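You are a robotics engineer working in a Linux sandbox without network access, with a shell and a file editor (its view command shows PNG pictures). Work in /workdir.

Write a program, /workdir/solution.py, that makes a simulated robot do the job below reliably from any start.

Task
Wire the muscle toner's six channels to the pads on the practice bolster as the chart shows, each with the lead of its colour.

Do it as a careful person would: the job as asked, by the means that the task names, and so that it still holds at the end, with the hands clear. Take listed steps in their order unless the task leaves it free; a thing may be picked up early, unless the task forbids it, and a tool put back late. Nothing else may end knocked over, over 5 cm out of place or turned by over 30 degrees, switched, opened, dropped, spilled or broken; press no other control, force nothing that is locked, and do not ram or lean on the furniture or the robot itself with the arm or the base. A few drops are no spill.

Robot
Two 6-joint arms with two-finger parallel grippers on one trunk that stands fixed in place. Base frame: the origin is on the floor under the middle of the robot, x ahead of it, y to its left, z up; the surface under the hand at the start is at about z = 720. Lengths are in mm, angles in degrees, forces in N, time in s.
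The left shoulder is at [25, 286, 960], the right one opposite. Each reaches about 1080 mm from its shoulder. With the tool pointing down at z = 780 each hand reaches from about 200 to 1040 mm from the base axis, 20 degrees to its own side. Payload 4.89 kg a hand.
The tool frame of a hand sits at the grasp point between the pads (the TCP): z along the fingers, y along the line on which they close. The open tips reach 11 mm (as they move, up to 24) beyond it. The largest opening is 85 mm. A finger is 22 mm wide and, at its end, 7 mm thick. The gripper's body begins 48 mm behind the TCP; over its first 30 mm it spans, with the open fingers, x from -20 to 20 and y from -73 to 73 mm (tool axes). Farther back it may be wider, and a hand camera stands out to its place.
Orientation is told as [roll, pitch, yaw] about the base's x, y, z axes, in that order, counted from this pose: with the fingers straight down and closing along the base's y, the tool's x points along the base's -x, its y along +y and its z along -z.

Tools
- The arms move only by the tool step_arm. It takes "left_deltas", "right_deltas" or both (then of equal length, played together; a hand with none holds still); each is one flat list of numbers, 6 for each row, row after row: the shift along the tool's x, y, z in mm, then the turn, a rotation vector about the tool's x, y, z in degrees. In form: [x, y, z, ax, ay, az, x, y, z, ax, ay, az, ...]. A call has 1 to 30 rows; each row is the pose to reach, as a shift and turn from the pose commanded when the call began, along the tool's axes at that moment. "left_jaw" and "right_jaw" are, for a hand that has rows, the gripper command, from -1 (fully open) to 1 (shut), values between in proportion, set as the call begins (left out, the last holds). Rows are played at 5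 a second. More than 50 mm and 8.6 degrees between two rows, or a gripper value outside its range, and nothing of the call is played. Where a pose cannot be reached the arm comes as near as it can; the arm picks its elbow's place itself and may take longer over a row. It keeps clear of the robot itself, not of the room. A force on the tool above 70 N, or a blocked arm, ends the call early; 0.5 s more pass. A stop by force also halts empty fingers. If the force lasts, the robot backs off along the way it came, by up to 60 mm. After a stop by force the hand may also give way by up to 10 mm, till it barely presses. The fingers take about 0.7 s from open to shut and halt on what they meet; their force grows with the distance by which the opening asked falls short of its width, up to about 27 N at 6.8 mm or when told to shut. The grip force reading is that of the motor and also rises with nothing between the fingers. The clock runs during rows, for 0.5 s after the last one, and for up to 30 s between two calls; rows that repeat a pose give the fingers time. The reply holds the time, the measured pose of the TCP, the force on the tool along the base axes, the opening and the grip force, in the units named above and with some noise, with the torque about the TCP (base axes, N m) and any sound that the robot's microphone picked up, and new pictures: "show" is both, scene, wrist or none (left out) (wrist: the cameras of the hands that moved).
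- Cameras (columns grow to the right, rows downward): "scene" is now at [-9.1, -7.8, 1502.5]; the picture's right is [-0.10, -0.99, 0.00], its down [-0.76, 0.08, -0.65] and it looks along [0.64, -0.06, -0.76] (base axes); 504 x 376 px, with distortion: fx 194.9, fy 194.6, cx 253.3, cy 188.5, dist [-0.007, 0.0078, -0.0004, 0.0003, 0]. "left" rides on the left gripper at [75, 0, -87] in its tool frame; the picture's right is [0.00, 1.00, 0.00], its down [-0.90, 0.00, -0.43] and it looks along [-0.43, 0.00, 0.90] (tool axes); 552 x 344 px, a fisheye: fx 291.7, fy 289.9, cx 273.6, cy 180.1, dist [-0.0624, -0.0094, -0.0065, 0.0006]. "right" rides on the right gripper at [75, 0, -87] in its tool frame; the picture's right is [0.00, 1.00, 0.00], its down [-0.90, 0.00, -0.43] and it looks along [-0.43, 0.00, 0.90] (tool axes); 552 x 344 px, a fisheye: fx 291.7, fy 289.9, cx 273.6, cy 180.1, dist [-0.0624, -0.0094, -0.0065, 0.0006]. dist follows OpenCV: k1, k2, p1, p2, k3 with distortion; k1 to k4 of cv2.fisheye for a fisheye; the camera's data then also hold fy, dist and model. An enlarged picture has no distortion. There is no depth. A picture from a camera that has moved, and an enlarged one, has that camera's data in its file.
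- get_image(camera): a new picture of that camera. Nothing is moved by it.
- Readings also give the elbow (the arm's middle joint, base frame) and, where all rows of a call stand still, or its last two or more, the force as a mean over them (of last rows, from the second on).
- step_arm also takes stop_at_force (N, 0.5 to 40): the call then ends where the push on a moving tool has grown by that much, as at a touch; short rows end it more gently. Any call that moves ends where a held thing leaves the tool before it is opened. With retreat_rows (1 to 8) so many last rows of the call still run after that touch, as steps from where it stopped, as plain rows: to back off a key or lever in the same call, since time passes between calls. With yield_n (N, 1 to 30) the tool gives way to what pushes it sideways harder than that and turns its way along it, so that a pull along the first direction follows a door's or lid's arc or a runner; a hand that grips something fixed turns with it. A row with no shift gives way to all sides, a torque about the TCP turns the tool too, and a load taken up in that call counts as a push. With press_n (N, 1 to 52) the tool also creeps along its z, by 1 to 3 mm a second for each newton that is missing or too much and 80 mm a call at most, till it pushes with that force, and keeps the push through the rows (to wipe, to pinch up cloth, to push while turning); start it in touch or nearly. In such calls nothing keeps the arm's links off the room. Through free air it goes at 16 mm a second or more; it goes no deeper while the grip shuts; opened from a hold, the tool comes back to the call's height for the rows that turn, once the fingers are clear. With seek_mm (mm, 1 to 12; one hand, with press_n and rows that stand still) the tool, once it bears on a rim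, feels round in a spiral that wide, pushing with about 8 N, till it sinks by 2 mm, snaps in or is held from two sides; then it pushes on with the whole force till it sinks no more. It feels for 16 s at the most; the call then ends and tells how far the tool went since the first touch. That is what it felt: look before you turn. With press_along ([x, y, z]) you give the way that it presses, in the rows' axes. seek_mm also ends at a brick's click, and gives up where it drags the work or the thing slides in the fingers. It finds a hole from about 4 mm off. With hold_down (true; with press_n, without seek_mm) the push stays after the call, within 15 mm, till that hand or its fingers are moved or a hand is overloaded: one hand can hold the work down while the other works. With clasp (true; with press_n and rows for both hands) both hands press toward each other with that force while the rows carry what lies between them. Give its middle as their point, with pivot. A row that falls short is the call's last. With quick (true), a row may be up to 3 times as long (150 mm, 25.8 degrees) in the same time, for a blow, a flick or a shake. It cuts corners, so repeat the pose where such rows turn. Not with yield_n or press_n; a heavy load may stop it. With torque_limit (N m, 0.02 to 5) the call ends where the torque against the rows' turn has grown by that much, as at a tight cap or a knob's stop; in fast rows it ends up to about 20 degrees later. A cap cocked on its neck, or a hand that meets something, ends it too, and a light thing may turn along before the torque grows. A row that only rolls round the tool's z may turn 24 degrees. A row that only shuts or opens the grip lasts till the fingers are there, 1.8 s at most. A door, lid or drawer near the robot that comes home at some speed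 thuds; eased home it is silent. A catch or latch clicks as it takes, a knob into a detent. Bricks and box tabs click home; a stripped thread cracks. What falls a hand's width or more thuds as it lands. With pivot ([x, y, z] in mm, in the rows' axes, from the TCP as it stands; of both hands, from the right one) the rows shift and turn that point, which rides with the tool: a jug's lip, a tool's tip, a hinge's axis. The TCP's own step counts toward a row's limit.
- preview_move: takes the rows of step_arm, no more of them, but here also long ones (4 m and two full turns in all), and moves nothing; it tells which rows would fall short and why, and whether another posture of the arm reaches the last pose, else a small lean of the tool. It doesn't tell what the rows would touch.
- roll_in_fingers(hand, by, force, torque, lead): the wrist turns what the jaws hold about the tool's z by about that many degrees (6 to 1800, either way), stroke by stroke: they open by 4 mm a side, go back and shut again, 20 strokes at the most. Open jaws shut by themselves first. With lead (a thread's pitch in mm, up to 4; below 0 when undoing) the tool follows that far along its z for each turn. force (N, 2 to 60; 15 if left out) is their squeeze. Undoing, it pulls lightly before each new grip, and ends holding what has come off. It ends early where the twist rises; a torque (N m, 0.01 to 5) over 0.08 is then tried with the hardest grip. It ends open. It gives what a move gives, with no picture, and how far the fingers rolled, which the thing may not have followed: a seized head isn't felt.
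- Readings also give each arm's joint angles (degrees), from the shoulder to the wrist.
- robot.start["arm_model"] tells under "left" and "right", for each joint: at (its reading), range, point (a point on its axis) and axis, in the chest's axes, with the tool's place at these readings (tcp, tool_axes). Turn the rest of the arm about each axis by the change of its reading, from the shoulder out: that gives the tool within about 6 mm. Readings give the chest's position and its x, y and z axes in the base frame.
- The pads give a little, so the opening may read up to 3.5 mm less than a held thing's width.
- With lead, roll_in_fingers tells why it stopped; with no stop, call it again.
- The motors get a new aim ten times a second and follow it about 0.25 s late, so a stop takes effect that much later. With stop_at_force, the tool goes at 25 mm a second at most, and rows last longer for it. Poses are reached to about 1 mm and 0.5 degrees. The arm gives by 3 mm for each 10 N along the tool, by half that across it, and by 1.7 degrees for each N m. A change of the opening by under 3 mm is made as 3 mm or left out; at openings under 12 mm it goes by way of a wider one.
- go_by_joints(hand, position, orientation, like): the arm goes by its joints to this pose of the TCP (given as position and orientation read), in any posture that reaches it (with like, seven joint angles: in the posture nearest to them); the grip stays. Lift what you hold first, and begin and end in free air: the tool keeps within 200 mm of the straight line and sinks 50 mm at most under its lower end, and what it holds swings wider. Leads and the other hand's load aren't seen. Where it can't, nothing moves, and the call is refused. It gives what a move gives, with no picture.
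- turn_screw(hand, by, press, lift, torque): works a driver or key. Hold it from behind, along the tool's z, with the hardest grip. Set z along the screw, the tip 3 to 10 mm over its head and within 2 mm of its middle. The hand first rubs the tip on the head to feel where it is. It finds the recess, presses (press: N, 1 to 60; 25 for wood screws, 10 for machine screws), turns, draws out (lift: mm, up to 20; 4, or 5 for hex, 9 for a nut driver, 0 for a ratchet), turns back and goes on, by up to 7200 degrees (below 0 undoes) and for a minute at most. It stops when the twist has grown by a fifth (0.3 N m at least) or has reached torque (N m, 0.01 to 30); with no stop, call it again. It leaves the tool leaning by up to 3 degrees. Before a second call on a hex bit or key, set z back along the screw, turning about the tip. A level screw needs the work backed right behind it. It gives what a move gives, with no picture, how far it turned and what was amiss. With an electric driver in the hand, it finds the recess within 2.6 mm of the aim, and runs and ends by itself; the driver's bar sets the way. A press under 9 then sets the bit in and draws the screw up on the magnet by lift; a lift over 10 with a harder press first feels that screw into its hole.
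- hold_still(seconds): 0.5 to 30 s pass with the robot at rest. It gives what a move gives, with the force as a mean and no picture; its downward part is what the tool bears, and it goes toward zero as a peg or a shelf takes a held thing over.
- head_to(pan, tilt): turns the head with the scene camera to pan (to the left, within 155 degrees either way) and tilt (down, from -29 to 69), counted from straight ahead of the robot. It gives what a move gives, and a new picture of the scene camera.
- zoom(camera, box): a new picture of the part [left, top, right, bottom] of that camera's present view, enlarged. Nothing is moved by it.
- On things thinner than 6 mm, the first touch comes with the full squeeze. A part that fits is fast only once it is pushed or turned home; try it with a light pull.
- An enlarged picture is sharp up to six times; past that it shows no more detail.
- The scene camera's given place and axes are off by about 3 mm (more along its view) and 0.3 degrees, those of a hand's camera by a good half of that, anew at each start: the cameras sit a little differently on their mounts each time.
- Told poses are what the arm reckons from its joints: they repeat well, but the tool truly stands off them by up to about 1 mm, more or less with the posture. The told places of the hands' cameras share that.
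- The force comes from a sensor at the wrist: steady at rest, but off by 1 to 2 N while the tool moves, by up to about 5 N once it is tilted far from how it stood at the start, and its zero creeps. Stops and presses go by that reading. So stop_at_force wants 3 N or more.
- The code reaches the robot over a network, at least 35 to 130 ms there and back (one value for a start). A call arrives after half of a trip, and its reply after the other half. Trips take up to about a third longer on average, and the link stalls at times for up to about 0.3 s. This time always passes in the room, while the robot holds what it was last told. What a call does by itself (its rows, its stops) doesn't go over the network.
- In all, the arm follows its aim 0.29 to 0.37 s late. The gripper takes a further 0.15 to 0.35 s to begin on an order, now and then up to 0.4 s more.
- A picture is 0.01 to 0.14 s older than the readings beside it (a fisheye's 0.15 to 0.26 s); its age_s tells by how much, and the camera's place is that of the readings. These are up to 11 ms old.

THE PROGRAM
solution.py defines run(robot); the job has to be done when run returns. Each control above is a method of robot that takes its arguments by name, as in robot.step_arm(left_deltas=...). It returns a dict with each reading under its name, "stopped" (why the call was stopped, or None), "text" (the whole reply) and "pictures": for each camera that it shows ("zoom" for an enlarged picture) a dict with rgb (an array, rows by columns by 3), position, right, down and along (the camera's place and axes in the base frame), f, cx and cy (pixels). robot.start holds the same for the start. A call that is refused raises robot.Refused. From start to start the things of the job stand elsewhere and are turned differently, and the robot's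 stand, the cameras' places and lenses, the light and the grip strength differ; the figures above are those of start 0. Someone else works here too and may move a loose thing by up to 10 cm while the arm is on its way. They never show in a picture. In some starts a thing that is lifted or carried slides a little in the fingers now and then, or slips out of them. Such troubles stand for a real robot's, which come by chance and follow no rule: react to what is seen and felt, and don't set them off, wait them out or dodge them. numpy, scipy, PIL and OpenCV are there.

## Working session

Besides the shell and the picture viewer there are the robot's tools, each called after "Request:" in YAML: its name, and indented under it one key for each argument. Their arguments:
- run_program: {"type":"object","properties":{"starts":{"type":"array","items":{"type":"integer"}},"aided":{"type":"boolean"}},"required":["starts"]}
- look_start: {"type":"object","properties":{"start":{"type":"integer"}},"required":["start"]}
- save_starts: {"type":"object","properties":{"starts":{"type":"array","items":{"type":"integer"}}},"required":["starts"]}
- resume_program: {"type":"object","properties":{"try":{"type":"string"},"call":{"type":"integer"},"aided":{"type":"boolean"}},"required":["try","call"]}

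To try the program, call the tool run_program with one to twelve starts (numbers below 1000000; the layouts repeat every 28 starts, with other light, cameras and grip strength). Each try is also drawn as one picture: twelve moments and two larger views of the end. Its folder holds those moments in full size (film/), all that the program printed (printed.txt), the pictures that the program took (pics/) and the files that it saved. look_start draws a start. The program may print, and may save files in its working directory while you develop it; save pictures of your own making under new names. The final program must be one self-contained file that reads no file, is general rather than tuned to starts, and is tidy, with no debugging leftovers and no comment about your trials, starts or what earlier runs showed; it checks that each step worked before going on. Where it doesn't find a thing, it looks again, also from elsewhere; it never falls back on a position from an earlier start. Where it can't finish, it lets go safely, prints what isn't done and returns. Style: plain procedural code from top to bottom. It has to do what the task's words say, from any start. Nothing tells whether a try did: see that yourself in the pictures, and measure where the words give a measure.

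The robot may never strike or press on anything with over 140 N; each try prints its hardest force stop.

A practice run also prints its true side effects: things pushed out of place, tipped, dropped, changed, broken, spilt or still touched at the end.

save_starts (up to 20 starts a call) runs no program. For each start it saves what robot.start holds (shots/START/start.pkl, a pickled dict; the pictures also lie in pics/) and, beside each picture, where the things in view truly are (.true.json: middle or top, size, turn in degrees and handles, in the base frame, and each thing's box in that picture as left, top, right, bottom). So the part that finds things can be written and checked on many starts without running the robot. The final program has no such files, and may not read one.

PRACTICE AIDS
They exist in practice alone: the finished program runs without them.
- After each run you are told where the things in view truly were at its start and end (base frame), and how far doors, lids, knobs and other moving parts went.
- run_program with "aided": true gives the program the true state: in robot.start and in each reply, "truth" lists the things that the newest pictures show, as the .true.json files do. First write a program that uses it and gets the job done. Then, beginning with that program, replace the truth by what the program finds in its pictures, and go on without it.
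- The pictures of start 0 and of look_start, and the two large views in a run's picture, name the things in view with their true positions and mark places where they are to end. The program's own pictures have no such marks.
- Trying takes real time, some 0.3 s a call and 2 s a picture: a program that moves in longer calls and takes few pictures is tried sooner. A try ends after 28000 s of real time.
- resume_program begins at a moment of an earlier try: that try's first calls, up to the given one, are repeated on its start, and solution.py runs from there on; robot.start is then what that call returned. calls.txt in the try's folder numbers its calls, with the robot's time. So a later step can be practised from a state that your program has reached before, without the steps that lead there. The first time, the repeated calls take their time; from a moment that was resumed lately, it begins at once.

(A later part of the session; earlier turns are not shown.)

```bash
cd /workdir && ls dev dev/src && wc -l dev/src/*.py && cat dev/build.sh && cat dev/src/a_head.py dev/src/b_pic.py
```

```text
dev:
build.sh
col.py
devs.pkl
e1.py
e10.py
e11.py
e12.py
e13.py
e14.py
e15.py
e16.py
e17.py
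e18.py
e19.py
e2.py
e3.py
e4.py
e5.py
e6.py
e7.py
e8.py
e9.py
e_task_v1b.py
exp.sh
exp0.sh
exp_base.py
geo.py
heaps.py
kin.py
lg.sh
lib.py
lib0.py
mont.py
pushes.py
src
src_v1
src_v2
src_v3
src_v4
src_v5
sub.py
t_cal.py
t_chart.py
t_chart2.py
t_col.py
t_dev.py
t_far.py
t_fit.py
t_fit2.py
t_front.py
t_hold.py
t_hold2.py
t_hook.py
t_land.py
t_lay.py
t_mat.py
t_n.py
t_nb.py
t_or.py
t_or2.py
t_order.py
t_plug.py
t_push.py
t_reach.py
t_sw.py
t_tilt.py
t_top.py
t_v.py
tilt_rows.pkl
tv.py
x.py
x1.py
z.py

dev/src:
a_head.py
b_pic.py
c_find.py
d_arm.py
e_look.py
f_pick.py
g_plug.py
h_run.py
   83 dev/src/a_head.py
  106 dev/src/b_pic.py
  209 dev/src/c_find.py
  161 dev/src/d_arm.py
  198 dev/src/e_look.py
  239 dev/src/f_pick.py
  301 dev/src/g_plug.py
  191 dev/src/h_run.py
 1488 total
#!/bin/bash
cd /workdir
if [ "$1" = final ]; then cat dev/src/[a-z]_*.py | grep -v '  #D$' > solution.py; else cat dev/src/[a-z]_*.py > solution.py; fi
python -c "import ast;ast.parse(open('solution.py').read())"; wc -l solution.py
"""Wire the muscle toner's six channels to the bolster's pads as the chart shows.

Lengths are in mm, angles in degrees, forces in N. A heading is an angle about the vertical from the base's x.
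"""
from types import SimpleNamespace

import cv2
import numpy as np
from scipy.optimize import linear_sum_assignment
from scipy.spatial.transform import Rotation

TABLE = 720.0
UP = np.array([0.0, 0.0, 1.0])
DOWN = np.diag([-1.0, 1.0, -1.0])
HANDS = ("left", "right")
JOINTS = [0, 1, 3, 4, 5, 6]

# A plug lies along its heading: cone, barrel, pin. Its place is the middle of the barrel.
RADIUS, BARREL, TIP = 6.0, 14.0, 26.0
LEAD_LENGTH = 660.0

LEADS = {"red": (185, 61, 47), "blue": (68, 108, 170), "yellow": (215, 177, 52),
         "green": (88, 155, 84), "purple": (140, 94, 162), "orange": (215, 120, 45)}
GLARING_YELLOW = (238, 226, 122)
WOOD = (195, 152, 110)
# What else is seen: wood, grey and skin tones anywhere, the mat away from bare wood, the panel on the toner.
BACKGROUNDS = [WOOD, (115, 82, 50), (200, 198, 192), (205, 150, 115)]
MAT_TONES = [(175, 200, 165), (95, 112, 80)]
PANEL = (50, 72, 85)

WORK_MIDDLE = np.array([780.0, 50.0, TABLE])
PARKING = {"left": ([430.0, 440.0, 980.0], -45), "right": ([400.0, -560.0, 980.0], -160)}
# The table's front and right edges in the mat's frame.
TABLE_FRONT, TABLE_RIGHT = -25.0, 595.0

HOLDING_FORCE, PUSHING_FORCE, PINNING_FORCE = 50.0, 45.0, 12.0
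# A pull that tells of a caught cord.
SNAG = 6.0
ATTEMPTS = 12

# The nearly shut fingers end this far beyond the TCP.
FINGERTIP = 24.0
FINGERS_IN_VIEW = np.array([(222, 200), (328, 200), (338, 258), (390, 264), (525, 344), (25, 344), (160, 264), (212, 258)])
# Balls (x, y, z, radius in the tool's frame) that wrap a hand.
HAND_SHAPE = np.array([(0, side * y, z, r) for side in (-1, 1) for y, z, r in ((10, 12, 11), (18, -15, 16), (42, -55, 22))]
                      + [(0, 0, -90, 45), (0, 0, -150, 45), (0, 0, -230, 60), (75, 0, -95, 32)], float)
NLEADS = 6  #D
LOG = open("log.txt", "w")  #D
CALLS = [0]  #D

job = SimpleNamespace()


class Trouble(Exception):
    """A step has not worked."""


def note(*parts):  #D
    print("%.0f#%d" % (job.now.get("time", 0), CALLS[0]), *[np.round(np.asarray(p, float), 2 if np.ndim(p) == 0 else 1).tolist() if not isinstance(p, (str, dict, type(None))) else p for p in parts], file=LOG, flush=True)  #D
def extra():  #D
    return " | ".join(l[:110] for l in job.now["text"].split("\n") if l and not l.startswith(("left_", "right_", "chest", "head", "time", "left joints", "right joints", "stops so far")))  #D
def snapshot():  #D
    import pickle  #D
    CALLS[0] += 1  #D
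    with open("state.pkl", "ab") as f:  #D
        pickle.dump((CALLS[0], {k: (v.pose if hasattr(v, "edges") else v) for k, v in vars(job).items() if k in ("toner", "bolster", "chart", "mat", "wiring", "held", "seated", "started", "snapped")}), f)  #D
def unit(heading):
    angle = np.radians(heading)
    return np.stack([np.cos(angle), np.sin(angle), np.zeros_like(angle)], -1)


def heading_of(vector):
    return np.degrees(np.arctan2(vector[1], vector[0]))


def wrap(angle):
    return (angle + 180.0) % 360.0 - 180.0


def length(vector):
    return np.linalg.norm(vector, axis=-1)


# ---------------------------------------------------------------- pictures

def camera_axes(pic):
    return np.array([pic["right"], pic["down"], pic["along"]], float)


def project(pic, points):
    """Pixels at which points of the base frame appear."""
    seen = ((points - np.asarray(pic["position"])) @ camera_axes(pic).T).astype(np.float32)
    if pic.get("model") == "fisheye":
        k = np.float32(pic["dist"])
        off = np.maximum(np.hypot(seen[..., 0], seen[..., 1]), 1e-6)
        t = np.arctan2(off, seen[..., 2])
        q = t * t
        flat = seen[..., :2] * (t * (1 + q * (k[0] + q * (k[1] + q * (k[2] + q * k[3])))) / off)[..., None]
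    else:
        flat = seen[..., :2] / np.maximum(seen[..., 2:], 1.0)
    return flat * np.float32([pic["f"], pic.get("fy", pic["f"])]) + np.float32([pic["cx"], pic["cy"]])


def on_plane(pic, pixels, point, normal):
    """Where the rays through pixels of an enlarged picture meet a plane."""
    flat = (np.asarray(pixels, float) - [pic["cx"], pic["cy"]]) / pic["f"]
    rays = flat @ camera_axes(pic)[:2] + pic["along"]
    return pic["position"] + rays * ((point - np.asarray(pic["position"])) @ normal / (rays @ normal))[..., None]


def sample(pic, image, points, outside=0.0):
    """Values of an image of the picture's size at a table (rows by columns) of points."""
    return cv2.remap(image, project(pic, points), None, cv2.INTER_LINEAR, borderValue=outside)


def grid(middle, across, down, width, height, step):
    """A table of points on a plane, to be sampled as an undistorted view of it."""
    a = np.arange(-width / 2, width / 2 + step / 2, step)
    b = np.arange(-height / 2, height / 2 + step / 2, step)
    return middle + a[None, :, None] * np.asarray(across) + b[:, None, None] * np.asarray(down)


def pixels_per_mm(pic):
    """The picture's scale where its middle shows the table."""
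    return pic["f"] * -pic["along"][2] / (pic["position"][2] - TABLE)


def brightness(pic):
    return np.log(pic["rgb"].astype(np.float32).mean(2) + 10)


def chroma(rgb):
    logs = np.log(np.asarray(rgb, np.float32) + 8)
    return logs - logs.mean(-1, keepdims=True)


def paleness(pic):
    return -1.5 * length(chroma(cv2.GaussianBlur(pic["rgb"], (0, 0), 0.7)))


def greenness(pic):
    tint = chroma(cv2.GaussianBlur(pic["rgb"], (0, 0), 0.7))
    return 2 * (tint[..., 1] - tint[..., 0])


def outline(pic, points):
    """The pixels within the outline of some points."""
    inside = np.zeros(pic["rgb"].shape[:2], np.uint8)
    points = points[(points - pic["position"]) @ pic["along"] > 20]
    if len(points):
        cv2.fillConvexPoly(inside, cv2.convexHull(project(pic, points).astype(np.int32)), 1)
    return inside > 0


def core_of(mask):
    """A colour's mask without the thin fringes in which other colours blend into it."""
    return cv2.morphologyEx(mask, cv2.MORPH_OPEN, cv2.getStructuringElement(cv2.MORPH_CROSS, (3, 3)))


def distance_from(mask, step):
    return step * np.minimum(cv2.distanceTransform(np.uint8(~mask), cv2.DIST_L2, 5), 1000)


def colour_masks(pic):
    """For each lead's colour, the pixels that have it; the table's wood gives the white balance."""
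    rgb = cv2.GaussianBlur(pic["rgb"], (0, 0), 0.7)
    tint, light = chroma(rgb), rgb.max(2)
    wood = (length(tint - chroma(WOOD)) < 0.14) & (light > 130)
    glare = light > 220
    if wood.mean() > 0.05:
        tint -= np.median(tint[wood], 0) - chroma(WOOD)
        glare = light > min(1.08 * np.median(light[wood]), 245)
    bare = cv2.blur(wood.astype(np.float32), (int(30 * pixels_per_mm(pic)) + 1,) * 2) > 0.45
    panel = outline(pic, to_base(job.toner.pose, grid(np.array([0, 0, 36]), (0, 1, 0), UP, 300, 90, 15)))
    misfits = {name: length(tint - chroma(colour)) * 0.7 for name, colour in LEADS.items()}
    misfits["yellow"] = np.minimum(misfits["yellow"], length(tint - chroma(GLARING_YELLOW)) + (light < 215))
    least = np.min(list(misfits.values()), 0)
    for colours, unlikely in ((BACKGROUNDS, False), (MAT_TONES, bare), ([PANEL], ~panel)):
        for colour in colours:
            least = np.minimum(least, length(tint - chroma(colour)) + unlikely)
    span = 2 * int(3.5 * pixels_per_mm(pic)) + 3
    masks = {}
    for name, colour in LEADS.items():
        own = (misfits[name] <= least) & (light > 0.3 * max(colour))
        between = cv2.morphologyEx(own.astype(np.uint8), cv2.MORPH_CLOSE, np.ones((span, span))) > 0
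        masks[name] = (own | (between & glare)).astype(np.float32)
    return masks
```

```bash
cd /workdir && cat dev/src/c_find.py
```

```text
# ---------------------------------------------------------------- finding the toner and the bolster
# A device's frame has its origin on the table under the middle of its row of holes. Its coordinates are
# (inward, along the row from the first hole to the last, up); a pose is (x, y, heading of inward).

def edge(start, end, dark_side, count):
    """Points on a straight edge of a device, each with the direction toward its darker side."""
    return [np.r_[point, dark_side] for point in np.linspace(start, end, count)]


def ring(middle, radius, outward):
    """Points on a circle of a device's front; outward is 1 where the outside is darker, else -1."""
    spokes = [np.array([0, np.cos(t), np.sin(t)]) for t in np.radians(np.arange(0, 360, 45))]
    return [np.r_[middle + radius * spoke, outward * spoke] for spoke in spokes]


def toner_model():
    holes = np.array([[0, 43 * (i - 2.5), 36] for i in range(6)])
    edges = [e for hole in holes for e in ring(hole, 12, 1)]
    edges += edge((0, -125, 68), (0, 125, 68), (0, 0, -1), 12)
    edges += edge((82, -52, 92), (82, 52, 92), (1, 0, 0), 6) + edge((132, -52, 92), (132, 52, 92), (-1, 0, 0), 6)
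    edges += edge((148, -125, 92), (148, 125, 92), (1, 0, 0), 6)
    for side in (-1, 1):
        edges += edge((0, 135 * side, 24), (0, 135 * side, 60), (0, -side, 0), 4)
        edges += edge((90, 61.5 * side, 92), (124, 61.5 * side, 92), (0, -side, 0), 4)
        edges += edge((15, 138 * side, 92), (130, 138 * side, 92), (0, side, 0), 4)
    return SimpleNamespace(name="toner", holes=holes, edges=np.array(edges), look=brightness, pose=None)


def bolster_model():
    holes = np.array([[0, 46 * (i - 2.5), 55.5] for i in range(6)])
    edges = edge((-20, -130, 0), (-20, 130, 0), (0.5, 0, 0.9), 12)
    for _, u, _ in holes:
        edges += edge((0, u - 11, 41), (0, u + 11, 41), (-0.5, 0, -0.9), 3)
        edges += edge((56, u - 10, 68), (56, u + 10, 68), (1, 0, 0), 2)
        for side in (-1, 1):
            edges += edge((0, u + 18 * side, 46), (0, u + 18 * side, 62), (0, side, 0), 2)
            edges += edge((12, u + 18 * side, 68), (42, u + 18 * side, 68), (0, side, 0), 2)
    for side in (-1, 1):
        edges += edge((-18, 143 * side, 12), (-6, 143 * side, 36), (0, -side, 0), 4)
    return SimpleNamespace(name="bolster", holes=holes, edges=np.array(edges), look=brightness, pose=None)


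def on_chart(across, height):
    """A point of the chart's board, which leans back by 30 degrees."""
    return np.array([0.5 * height, across, 0.866 * height])


def chart_model():
    rows = 215.0 - 36 * np.arange(6)
    edges = edge(on_chart(-190, 0), on_chart(190, 0), on_chart(0, -1), 10)
    for row in rows:
        for side in (-1, 1):
            edges += edge(on_chart(-70, row + 3.5 * side), on_chart(70, row + 3.5 * side), on_chart(0, -side), 3)
            edges += edge(on_chart(-112, row + 8 * side), on_chart(112, row + 8 * side), on_chart(0, -side), 2)
            edges += edge(on_chart(127 * side, row - 3), on_chart(127 * side, row + 3), on_chart(-side, 0), 2)
    return SimpleNamespace(name="chart", rows=rows, edges=np.array(edges), look=paleness, pose=None)


def mat_model():
    """The mat marks the table: the origin is the middle of its front edge."""
    edges = edge((0, -300, 0), (0, 300, 0), (-1, 0, 0), 16) + edge((390, 200, 0), (390, 300, 0), (1, 0, 0), 3)
    edges += edge((10, 310, 0), (380, 310, 0), (0, 1, 0), 12) + edge((10, -310, 0), (120, -310, 0), (0, -1, 0), 5)
    return SimpleNamespace(name="mat", edges=np.array(edges), pose=None)


def to_base(pose, points):
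    """Base coordinates of a device's points, for one pose or a column of them."""
    pose, points = np.asarray(pose, float), np.asarray(points, float)
    origin = pose * [1, 1, 0] + TABLE * UP
    return (origin + points[..., :1] * unit(pose[..., 2]) + points[..., 1:2] * unit(pose[..., 2] - 90)
            + points[..., 2:] * UP)


def edge_scores(pic, image, device, poses, gap):
    """How much of the device's light and dark edges the picture shows, for each of the poses."""
    pixel = length(to_base(poses.mean(0), np.zeros(3)) - pic["position"]) / pic["f"]
    known = np.isfinite(image).astype(np.float32)
    blur = max(0.6, 0.6 * gap / pixel)
    smooth = cv2.GaussianBlur(np.nan_to_num(image), (0, 0), blur) / (cv2.GaussianBlur(known, (0, 0), blur) + 1e-6)
    smooth[known == 0] = np.nan
    points, shift = device.edges[:, :3], device.edges[:, 3:] * gap
    scores = []
    for some in np.array_split(poses[:, None], len(poses) // 2000 + 1):
        light, dark = (sample(pic, smooth, to_base(some, points + s * shift), np.nan) for s in (-1, 1))
        contrast = np.tanh(2 * (light - dark))
        scores.append(np.nansum(contrast, 1) / (np.isfinite(contrast).sum(1) + 0.2 * len(points)))
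    return np.concatenate(scores)


def poses_around(pose, spans, steps):
    ticks = [np.arange(-(span // step), span // step + 1) * step for span, step in zip(spans, steps)]
    return np.stack(np.meshgrid(*ticks), -1).reshape(-1, 3) + pose


def fit_device(pic, image, device, guess, spans, step):
    """The best pose of a device within spans (x, y, heading) of a guess, and its score."""
    poses = poses_around(guess, spans, (step, step, 0.6 * step))
    order = np.argsort(-edge_scores(pic, image, device, poses, 0.8 * step))
    seeds = []
    for pose in poses[order[:300]]:
        if len(seeds) < 6 and all(length(pose - seed) > 3 * step for seed in seeds):
            seeds.append(pose)
    fits = []
    for pose in seeds:
        for fine in (step / 2, step / 4, step / 8, step / 16):
            poses = poses_around(pose, (3 * fine, 3 * fine, 1.5 * fine), (fine, fine, fine / 2))
            poses = np.clip(poses, np.subtract(guess, spans), np.add(guess, spans))
            scores = edge_scores(pic, image, device, poses, max(1.5, 1.2 * fine))
            pose = poses[scores.argmax()]
        fits.append((scores.max(), pose))
    score, pose = max(fits, key=lambda fit: fit[0])
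    return pose, score


# ---------------------------------------------------------------- finding plugs

def plug_pattern(heading, view, step):
    """A plug's outline as seen along view, drawn on the level plane of its axis: + inside, - round it."""
    half = int(40 / step)
    around = np.radians(np.arange(0, 360, 20))[:, None]
    circle = np.cos(around) * unit(heading + 90) + np.sin(around) * UP

    def draw(*parts):
        mask = np.zeros((2 * half + 1, 2 * half + 1), np.uint8)
        for part in parts:
            points = np.vstack([at * unit(heading) + radius * circle for at, radius in part])
            flat = (points[:, :2] - points[:, 2:] * view[:2] / view[2]) / step + half
            cv2.fillConvexPoly(mask, cv2.convexHull(np.round(flat * 16).astype(np.int32)), 1, shift=4)
        return mask.astype(np.float32)

    r = RADIUS - step / 2
    body = draw([(BARREL - step / 2, r), (-BARREL, r)], [(-BARREL, r - 1.5), (-TIP, r - 3.3)])
    rim = draw([(BARREL + 4, r + 3), (-TIP, r + 3)]) * (1 - np.maximum(body, draw([(0, 3), (-TIP - 6, 3)])))
    ahead = draw([(BARREL + 2, r), (TIP, r)]) * (1 - draw([(0, r), (BARREL + 2, r)]))
    return body / body.sum() - rim / rim.sum() - 0.4 * ahead / ahead.sum()


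def find_plugs(pic, mask, middle, size, step, height=TABLE + RADIUS):
    """Plugs of the mask's colour that lie within a square of the table, best first."""
    points = grid(np.r_[middle[:2], height], (1, 0, 0), (0, 1, 0), size + 80, size + 80, step)
    top = sample(pic, mask, points)
    half = int(40 / step)
    thick = cv2.blur(top, (int(9 / step), int(9 / step)))[half:-half, half:-half] > 0.55
    found = []
    for x, y, w, h, _ in cv2.connectedComponentsWithStats(cv2.dilate(thick.astype(np.uint8), None, iterations=2))[2][1:]:
        crop = top[y:y + h + 2 * half, x:x + w + 2 * half]
        view = points[y + half + h // 2, x + half + w // 2] - pic["position"]
        headings = np.arange(-180.0, 180.0, 4.0)
        scores = np.array([cv2.matchTemplate(crop, plug_pattern(a, view, step), cv2.TM_CCORR) for a in headings])
        best = scores.max(0)
        for row, column in np.argwhere((best == cv2.dilate(best, np.ones((7, 7)))) & (best > 0.4)):
            found.append(SimpleNamespace(place=points[y + half + row, x + half + column].copy(),
                                         heading=headings[scores[:, row, column].argmax()], score=best[row, column]))
    plugs = []
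    for plug in sorted(found, key=lambda plug: -plug.score):
        if all(abs((plug.place - other.place) @ unit(other.heading)) > 30
               or abs((plug.place - other.place) @ unit(other.heading + 90)) > 9 for other in plugs):
            plugs.append(plug)
    return plugs


def find_cord(pic, masks, colour, middle, size):
    """Straight stretches of a lead's cord within a square of the table that have room for a finger on either side."""
    points = grid(np.r_[middle[:2], TABLE + RADIUS], (1, 0, 0), (0, 1, 0), size, size, 1.5)
    own, every = (sample(pic, mask, points) for mask in (masks[colour], sum(masks.values())))
    window, headings, scores = grid(np.zeros(3), (1, 0, 0), (0, 1, 0), 48, 48, 1.5), np.arange(0.0, 180.0, 10.0), []
    for heading in headings:
        near, aside = abs(window @ unit(heading)) < 16, abs(window @ unit(heading + 90))
        line, prints = np.float32(near & (aside < 1.6)), np.float32(near & (aside > 6) & (aside < 14))
        scores.append(cv2.filter2D(own, -1, line / line.sum()) - 4 * cv2.filter2D(every, -1, prints / prints.sum()))
    best, fitting = np.max(scores, 0), headings[np.argmax(scores, 0)]
    return [SimpleNamespace(colour=colour, place=points[row, column].copy(), heading=fitting[row, column])
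            for row, column in np.argwhere((best == cv2.dilate(best, np.ones((15, 15)))) & (best > 0.5))]


# ---------------------------------------------------------------- reading the chart

def letter_shape(pic, pose, middle, down):
    """The dark letter round a point of a device, cut out and scaled to a square; None if there is none."""
    patch = sample(pic, brightness(pic), to_base(pose, grid(middle, (0, 1, 0), down, 42, 46, 0.5)))
    low, high = np.percentile(patch, [5, 75])
    ink = np.clip((high - patch) / max(high - low, 0.1), 0, 1)
    _, labels, stats, centres = cv2.connectedComponentsWithStats((ink > 0.45).astype(np.uint8))
    near = [i for i in range(1, len(stats)) if stats[i, 4] > 150 and length(centres[i] - (42, 46)) < 20]
    if not near:
        return None
    x, y, w, h, _ = stats[max(near, key=lambda i: stats[i, 4])]
    shape = cv2.GaussianBlur(cv2.resize(ink[y:y + h, x:x + w], (24, 24)), (0, 0), 1.2).ravel()
    return (shape - shape.mean()) / length(shape - shape.mean())


def read_chart(chart_pic, chart, pad_pic, bolster):
    """For each colour the number of its socket and of its pad (from 0), or None if the reading is unsure."""
    masks = colour_masks(chart_pic)
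    bars = to_base(chart.pose, np.array([np.linspace(on_chart(-120, row), on_chart(120, row), 40) for row in chart.rows]))
    tints = np.array([sample(chart_pic, masks[colour], bars).mean(1) for colour in LEADS])
    wanted = [letter_shape(chart_pic, chart.pose, on_chart(152, row + 3.5), on_chart(0, -1)) for row in chart.rows]
    printed = [letter_shape(pad_pic, bolster.pose, hole + (27, 0, 13), (-1, 0, 0)) for hole in bolster.holes]
    if any(shape is None for shape in wanted + printed):
        return None
    likeness = np.array(wanted) @ np.array(printed).T
    sockets = linear_sum_assignment(-tints)[1]
    pads = linear_sum_assignment(-likeness)[1]
    note('likeness', 10 * likeness[range(6), pads], 10 * tints[range(6), sockets])  #D
    if tints[range(6), sockets].min() < 0.3 or likeness[range(6), pads].min() < 0.6:
        return None
    return {colour: (socket, pads[socket]) for colour, socket in zip(LEADS, sockets)}
```

```bash
cd /workdir && cat dev/src/d_arm.py dev/src/e_look.py
```

```text
# ---------------------------------------------------------------- moving the arms
# A stance is a position of the TCP with the tool's axes (the columns of a matrix), both in the base frame.

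def call(tool, **arguments):
    reply = getattr(job.robot, tool)(**arguments)
    if "left_position" in reply:
        job.now = reply
    job.snapped = job.snapped or "snap" in "".join(line for line in reply["text"].splitlines() if line.startswith("heard"))
    snapshot()  #D
    return reply


def stance_of(hand):
    turn = Rotation.from_euler("xyz", job.now[hand + "_orientation"], degrees=True)
    return np.array(job.now[hand + "_position"], float), turn.as_matrix() @ DOWN


def force_on(hand):
    return np.array(job.now[hand + "_wrist_force"], float)


def opening(hand):
    return job.now[hand + "_gripper_width"]


def tool_axes(heading, lean=(0, 0, 0)):
    """Axes of a hand that stands upright across a plug of this heading and is then leant by a rotation vector."""
    turn = Rotation.from_rotvec(lean, degrees=True) * Rotation.from_euler("z", heading, degrees=True)
    return turn.as_matrix() @ DOWN


def lean_and_heading(axes):
    side = np.cross(-UP, axes[:, 2])
    lean = side / max(length(side), 1e-9) * np.degrees(np.arctan2(length(side), -axes[2, 2]))
    upright = Rotation.from_rotvec(-lean, degrees=True).as_matrix() @ axes
    return np.r_[lean, heading_of(-upright[:, 0])]


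def arm_model(hand):
    start = job.robot.start
    model, chest, turn = start["arm_model"][hand], np.array(start["chest position"]), np.array(start["chest axes"])
    at, limits, point, axis = (np.array(model[key], float)[JOINTS] for key in ("at", "range", "point", "axis"))
    return SimpleNamespace(at=at, limits=limits, point=point @ turn + chest, axis=axis @ turn / length(axis)[:, None],
                           tcp=np.array(model["tcp"]) @ turn + chest, axes=(np.array(model["tool_axes"]) @ turn).T)


def solve_arm(hand, position, axes):
    """Joint angles for a stance, or None where it is out of reach."""
    arm = job.arms[hand]
    angles = arm.at.copy()
    for _ in range(40):
        turns = Rotation.from_rotvec(arm.axis * (angles - arm.at)[:, None], degrees=True).as_matrix()
        turn, shift, points, hinges = np.eye(3), np.zeros(3), [], []
        for point, axis, own in zip(arm.point, arm.axis, turns):
            points.append(turn @ point + shift)
            hinges.append(turn @ axis)
            shift, turn = shift + turn @ (point - own @ point), turn @ own
        tcp, tool = turn @ arm.tcp + shift, turn @ arm.axes
        error = np.r_[position - tcp, 200 * np.cross(tool[:, 2], axes[:, 2])]
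        if length(error) < 0.5:
            angles[5] = wrap(angles[5] + Rotation.from_matrix(axes @ tool.T).as_rotvec(degrees=True) @ hinges[5])
            return angles
        slope = np.hstack([np.cross(hinges, tcp - np.array(points)), 200 * np.array(hinges)])[:5]
        change = np.degrees(np.linalg.solve(slope @ slope.T + 100 * np.eye(5), slope @ error))
        angles[:5] = np.clip(angles[:5] + change * min(1, 20 / abs(change).max()), *arm.limits[:5].T)
    return None


def reaches(hand, position, axes, bend=22):
    """Whether the arm gets to a stance with its elbow still bent."""
    angles = solve_arm(hand, position, axes)
    return angles is not None and angles[2] > bend


def wrist_turn(hand, position, axes):
    """The axes nearest to these that the last joint's stops allow, and the turn of the hand's heading to them."""
    angles = solve_arm(hand, position, axes)
    if angles is None:
        raise Trouble(f"the {hand} hand cannot reach a place")
    arm, now = job.arms[hand], job.now[hand + "_joint angles"][6]
    wanted = angles[5] + np.array([-360, 0, 360])
    allowed = np.clip(wanted, *(arm.limits[5] + [3, -3]))
    best = np.argmin(abs(allowed - now) + abs(allowed - wanted) * (6 if job.held[hand] else 20))
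    sense = np.sign(arm.axis[5, 2])
    roll = Rotation.from_euler("z", sense * (wanted - allowed)[best], degrees=True).as_matrix()
    return axes @ roll, sense * (allowed[best] - now)


def course(hand, position, axes):
    """Start and end (position, lean, heading) of a straight move, turning the way that the last joint allows."""
    here, now = stance_of(hand)
    axes, turn = wrist_turn(hand, position, axes)
    start, end = np.r_[here, lean_and_heading(now)], np.r_[position, lean_and_heading(axes)]
    end[6] = start[6] + turn + wrap(end[6] - start[6] - turn)
    return start, end


def jaw_order(width):
    return 1 - 2 * width / 85


def move(goals, step=45.0, rest=1, jaws=None, gently=False, **options):
    """Take hands (a dict of stances) straight to their goals together; False if something stopped them."""
    courses = {hand: course(hand, *goal) for hand, goal in goals.items()}
    count = max(max(length((b - a)[:3]) / step, length((b - a)[3:]) / 8, 1) for a, b in courses.values())
    shares = np.linspace(0, 1, int(np.ceil(count * (1.6 if gently else 1))) + 1)[1:]
    if gently:
        shares = (1 - np.cos(np.pi * shares)) / 2
    orders = {hand + "_jaw": jaw_order(width) for hand, width in (jaws or {}).items()}
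    for part in np.array_split(shares, (len(shares) - 1) // 27 + 1):
        for hand, (start, end) in courses.items():
            here, now = stance_of(hand)
            ways = start + (end - start) * np.r_[part, [1.0] * rest * int(part[-1] == 1)][:, None]
            turns = Rotation.from_matrix([now.T @ tool_axes(way[6], way[3:6]) for way in ways]).as_rotvec(degrees=True)
            orders[hand + "_deltas"] = np.hstack([(ways[:, :3] - here) @ now, turns]).ravel().tolist()
        call("step_arm", **orders, **options)
        if job.now["stopped"]:
            break
    for hand, goal in goals.items():  #D
        note("  move", hand, goal[0].round(), "off", stance_of(hand)[0] - goal[0], np.round(job.now[hand + "_orientation"]), "F", force_on(hand), "w", opening(hand), "j7", job.now[hand + "_joint angles"][6], extra())  #D
    return not job.now["stopped"]


def travel(goals, **options):
    """Move through free air, and make sure that the hands got there."""
    free = move(goals, **options)
    if not free or any(length(stance_of(hand)[0] - goal[0]) > 15 for hand, goal in goals.items()):
        raise Trouble("a hand was held up on its way")


def shift(hand, by, rows=1, rest=1, **options):
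    """Shift the pose that a hand was last told, and with it any push that it exerts; False if a force stopped it."""
    row = np.r_[np.asarray(by, float) @ stance_of(hand)[1], 0, 0, 0]
    shares = np.r_[np.arange(1, rows + 1) / rows, [1.0] * rest]
    call("step_arm", **{hand + "_deltas": (shares[:, None] * row).ravel().tolist()}, **options)
    note("  shift", hand, by, "at", stance_of(hand)[0], "F", force_on(hand), "w", opening(hand), extra())  #D
    return not job.now["stopped"]


def set_jaws(hand, width):
    shift(hand, np.zeros(3), rest=3, **{hand + "_jaw": jaw_order(width)})


def picture(camera):
    return call("get_image", camera=camera)["pictures"][camera]


def enlarged(camera, view, points):
    """An enlarged picture of the part of a camera's present view that holds these points."""
    pixels = project(view, np.asarray(points, float))
    size = np.array(view["rgb"].shape[1::-1], float)
    shape = size / size[0] if camera == "scene" else np.ones(2)
    half = np.minimum((np.ptp(pixels, axis=0) / shape).max() * shape, size) / 2
    middle = np.clip((pixels.min(0) + pixels.max(0)) / 2, half, size - half)
    return call("zoom", camera=camera, box=np.r_[middle - half, middle + half].tolist())["pictures"]["zoom"]


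def box_round(middle, half):
    return middle + half * np.array([[1, 0, 0], [-1, 0, 0], [0, 1, 0], [0, -1, 0]])


# ---------------------------------------------------------------- looking round

def park(*hands):
    """Take empty hands up and out of the head camera's view of the table."""
    for hand in hands:
        position, axes = stance_of(hand)
        if position[2] < TABLE + 130:
            shift(hand, -100 * axes[:, 2], rows=3, rest=0)
    goals = {hand: (np.array(PARKING[hand][0]), tool_axes(PARKING[hand][1])) for hand in hands}
    goals = {hand: goal for hand, goal in goals.items() if length(goal[0] - stance_of(hand)[0]) > 10}
    if goals:
        travel(goals, rest=0)


def locate(device, view, whole):
    """Find a device anywhere in the picture of the whole table, then closely; returns the close picture."""
    rough, _ = fit_device(whole, device.look(whole), device, np.r_[WORK_MIDDLE[:2], 0], (420, 550, 90), 11)
    middle = to_base(rough, device.edges[:, :3].mean(0))
    close = enlarged("scene", view, box_round(middle, 230 if device is job.chart else 190))
    device.pose, score = fit_device(close, device.look(close), device, rough, (70, 70, 12), 5)
    note("locate", device.name, rough, device.pose, score)  #D
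    if score < 0.25:
        raise Trouble(f"the {device.name} is not in sight")
    return close


def survey():
    """Find the toner, the bolster, the chart and the mat, and read which lead goes where."""
    for pan, tilt in ((0, 50), (15, 42), (-15, 42)):
        view = call("head_to", pan=pan, tilt=tilt)["pictures"]["scene"]
        whole = enlarged("scene", view, np.vstack([box_round(WORK_MIDDLE + z * UP, 520) for z in (0, 100)]))
        try:
            locate(job.toner, view, whole)
            pads = locate(job.bolster, view, whole)
            job.wiring = job.wiring or read_chart(locate(job.chart, view, whole), job.chart, pads, job.bolster)
        except Trouble:
            continue
        guess = np.r_[to_base(job.bolster.pose, (-160, -135, 0))[:2], job.bolster.pose[2]]
        job.mat.pose, score = fit_device(whole, greenness(whole), job.mat, guess, (150, 150, 20), 8)
        note("mat", job.mat.pose, score, job.wiring)  #D
        if job.wiring and score > 0.12:
            return
    raise Trouble("the toner, the bolster, the chart and the mat could not all be made out")


def to_device(device, points):
    away = points - to_base(device.pose, np.zeros(3))
    return np.stack([away @ unit(device.pose[2]), away @ unit(device.pose[2] - 90), away[..., 2]], -1)


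def room_round(points):
    """Distance from each point to the nearest of the toner, the bolster and the chart's board."""
    def from_box(local, low, high):
        return length(np.maximum(np.maximum(low - local, local - high), 0))

    board = to_device(job.chart, points) @ np.array([[0.866, 0, -0.5], on_chart(1, 0), on_chart(0, 1)]).T
    bolster = to_device(job.bolster, points)
    return np.min([from_box(to_device(job.toner, points), (0, -139, 0), (149, 139, 92)),
                   from_box(bolster, (-16, -157, 0), (72, 157, 42)), from_box(bolster, (0, -133, 0), (56, 133, 69)),
                   from_box(board, (-3, -210, 0), (3, 210, 300))], 0)


def room_to_edge(points):
    """How far each point lies inside the table's front and right edges."""
    local = to_device(job.mat, points)
    return np.minimum(local[..., 0] - TABLE_FRONT, TABLE_RIGHT - local[..., 1])


def hole_of(device, colour):
    return device.holes[job.wiring[colour][device is job.bolster]]


def seat(device, colour, back=0.0, up=0.0):
    """The place of a lead's plug when it is home in a device, or that far before and above it."""
    return to_base(device.pose, hole_of(device, colour) + (-BARREL - back, 0, up))


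def seated_in(colour):
    return [device for device in (job.toner, job.bolster) if (colour, device.name) in job.seated]


def lead_masks(pic):
    """The colour masks without what is no lead: the room, the chart's print, things behind the toner, broad patches."""
    def patch(device, middle, down, width, height):
        return outline(pic, to_base(device.pose, grid(np.asarray(middle), (0, 1, 0), down, width, height, 20)))

    masks = colour_masks(pic)
    other = (~patch(job.mat, (400, -20, 0), (1, 0, 0), 1400, 1000) | patch(job.toner, (300, -265, 50), (1, 0, 0), 800, 600)
             | patch(job.chart, on_chart(0, 125), on_chart(0, 1), 360, 220))
    broad = np.ones((int(22 * pixels_per_mm(pic)),) * 2)
    for mask in masks.values():
        mask[other | (cv2.dilate(cv2.morphologyEx(mask, cv2.MORPH_OPEN, broad), broad) > 0)] = 0
    return masks


def loose_plugs(pic, masks, colour, middle, size, step):
    """A lead's plugs that lie on the table, best first."""
    plugs = []
    for plug in find_plugs(pic, masks[colour], middle, size, step):
        sight = np.asarray(pic["position"]) - plug.place
        line = plug.place + np.arange(0, 300, 4)[:, None] * sight / sight[2]
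        seated = any(length(line - seat(device, colour)).min() < 22 for device in seated_in(colour))
        if plug.score > 0.5 and not seated and room_round(line).min() > 0 and room_to_edge(plug.place) > -10:
            plug.colour = colour
            plugs.append(plug)
    return plugs


def table_picture():
    """One large picture of the work, put together from enlarged parts of the head camera's view."""
    view = picture("scene")
    parts = [((300, 60, 0), 700), ((110, -260, 0), 250), ((110, 90, 0), 250), ((120, 440, 0), 240), ((480, 450, 0), 290)]
    tiles = [enlarged("scene", view, box_round(to_base(job.mat.pose, middle), half)) for middle, half in parts]
    pic = {key: tiles[0][key] for key in ("position", "right", "down", "along")}
    scale = 1100 / tiles[0]["f"]
    height, width = (scale * np.array(tiles[0]["rgb"].shape[:2])).astype(int)
    pic.update(f=1100.0, cx=scale * tiles[0]["cx"], cy=scale * tiles[0]["cy"], rgb=np.zeros((height, width, 3), np.uint8))
    for tile in tiles:
        ratio = pic["f"] / tile["f"]
        warp = np.array([[ratio, 0, pic["cx"] - ratio * tile["cx"]], [0, ratio, pic["cy"] - ratio * tile["cy"]]])
        part = cv2.warpAffine(tile["rgb"], warp, (width, height), borderMode=cv2.BORDER_REPLICATE)
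        inside = cv2.warpAffine(np.ones(tile["rgb"].shape[:2], np.uint8), warp, (width, height), flags=cv2.INTER_NEAREST) > 0
        gain = 1.0 if tile is tiles[0] else np.median(pic["rgb"][inside][::9] / (part[inside][::9] + 0.01), 0)
        pic["rgb"][inside] = np.clip(part[inside] * gain, 0, 255)
    return pic


def fit_again(pic, device, hidden, reach=110):
    """Find a device near its last place in a picture, of which some pixels are hidden; False if it is not there."""
    image = device.look(pic)
    image[hidden > 0] = np.nan
    pose, score = fit_device(pic, image, device, device.pose, (reach, reach, 12), 5)
    note("fit", device.name, pose, "by", pose - device.pose, "score", score)  #D
    if score > 0.15:
        device.pose = pose
    return score > 0.15


def seat_shows(device, colour):
    """How much of a plug's barrel is seen at its seat."""
    barrel = grid(seat(device, colour, 2), unit(device.pose[2]), unit(device.pose[2] + 90), 20, 8, 1.0)
    return sample(job.view, job.masks[colour], barrel).mean()


def look_over_table():
    """Bring the places of the devices, the leads and the loose plugs up to date."""
    job.view = pic = table_picture()
    leads = cv2.dilate(sum(lead_masks(pic).values()), None)
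    if not all([fit_again(pic, device, leads) for device in (job.toner, job.bolster, job.chart)]):
        survey()
        job.view = pic = table_picture()
    job.masks = lead_masks(pic)
    note("seats", [10 * seat_shows(getattr(job, name), colour) for colour, name in job.seated])  #D
    job.seated = {(colour, name) for colour, name in job.seated if seat_shows(getattr(job, name), colour) > 0.1}
    middle = to_base(job.mat.pose, (300, 60, 0))
    job.plugs = [plug for colour in LEADS
                 for plug in loose_plugs(pic, job.masks, colour, middle, 1300, 1.2)[:2 - len(seated_in(colour))]]
    keep_view()  #D


def pieces(colour):
    """The pieces into which a lead's picture is cut by the cords that lie across it."""
    others = cv2.dilate(sum(core_of(mask) for name, mask in job.masks.items() if name != colour), None, iterations=2)
    _, labels = cv2.connectedComponents(cv2.dilate(job.masks[colour].astype(np.uint8), np.ones((2, 2))))
    sizes = np.bincount(labels.ravel(), (core_of(job.masks[colour]) * (others == 0)).ravel())
    return [np.float32(labels == i) for i in np.flatnonzero(sizes > 40)]


def overlaps():
    """For each loose lead, the areas that its loop shares with those of the other loose leads."""
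    points = grid(to_base(job.mat.pose, (350, 300, 2)), (1, 0, 0), (0, 1, 0), 1000, 1000, 2.0)
    loops = {}
    for colour in LEADS:
        cord = sample(job.view, sum(pieces(colour), 0 * job.masks[colour]), points) > 0.3
        loops[colour] = (distance_from(distance_from(cord, 2.0) > 80, 2.0) > 78) & (not seated_in(colour))
    return {colour: {other: 4 * (loops[colour] & loops[other]).sum() for other in LEADS if other != colour} for colour in LEADS}


def keep_view():  #D
    import pickle  #D
    im = job.view["rgb"][:, :, ::-1]  #D
    with open("view_%03d.pkl" % CALLS[0], "wb") as f:  #D
        pickle.dump((dict(job.view, rgb=cv2.imencode(".png", im)[1]), [d.pose for d in (job.toner, job.bolster, job.chart, job.mat)], job.wiring, job.seated, [vars(p) for p in job.plugs]), f)  #D
def clear_spot(near, colour, tether=LEAD_LENGTH - 80):
    """A spot near a point where the left hand can take a plug that lies clear of other leads, devices and edges."""
    heading = job.mat.pose[2]
    points = grid(to_base(job.mat.pose, (130, 100, 0)), unit(heading - 90), unit(heading), 1000, 300, 2.0)
    others = sample(job.view, sum(mask for name, mask in job.masks.items() if name != colour), points)
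    room = distance_from(cv2.blur(others, (3, 3)) > 0.3, 2.0)
    worth = (np.minimum(room, 55) + 2 * np.minimum(room_round(points), 85) + 2 * np.minimum(room_to_edge(points), 75)
             - length((points - near)[..., :2]) / 4
             - 2 * np.maximum(length((points - job.arms["left"].point[0])[..., :2]) - 840, 0))
    worth -= 300 * (to_device(job.bolster, points)[..., :2] * (1, -1) > (-30, -220)).all(-1)
    for device in seated_in(colour):
        worth -= 3 * np.maximum(length(points - seat(device, colour)) - tether, 0)
    return points.reshape(-1, 3)[worth.argmax()]
```

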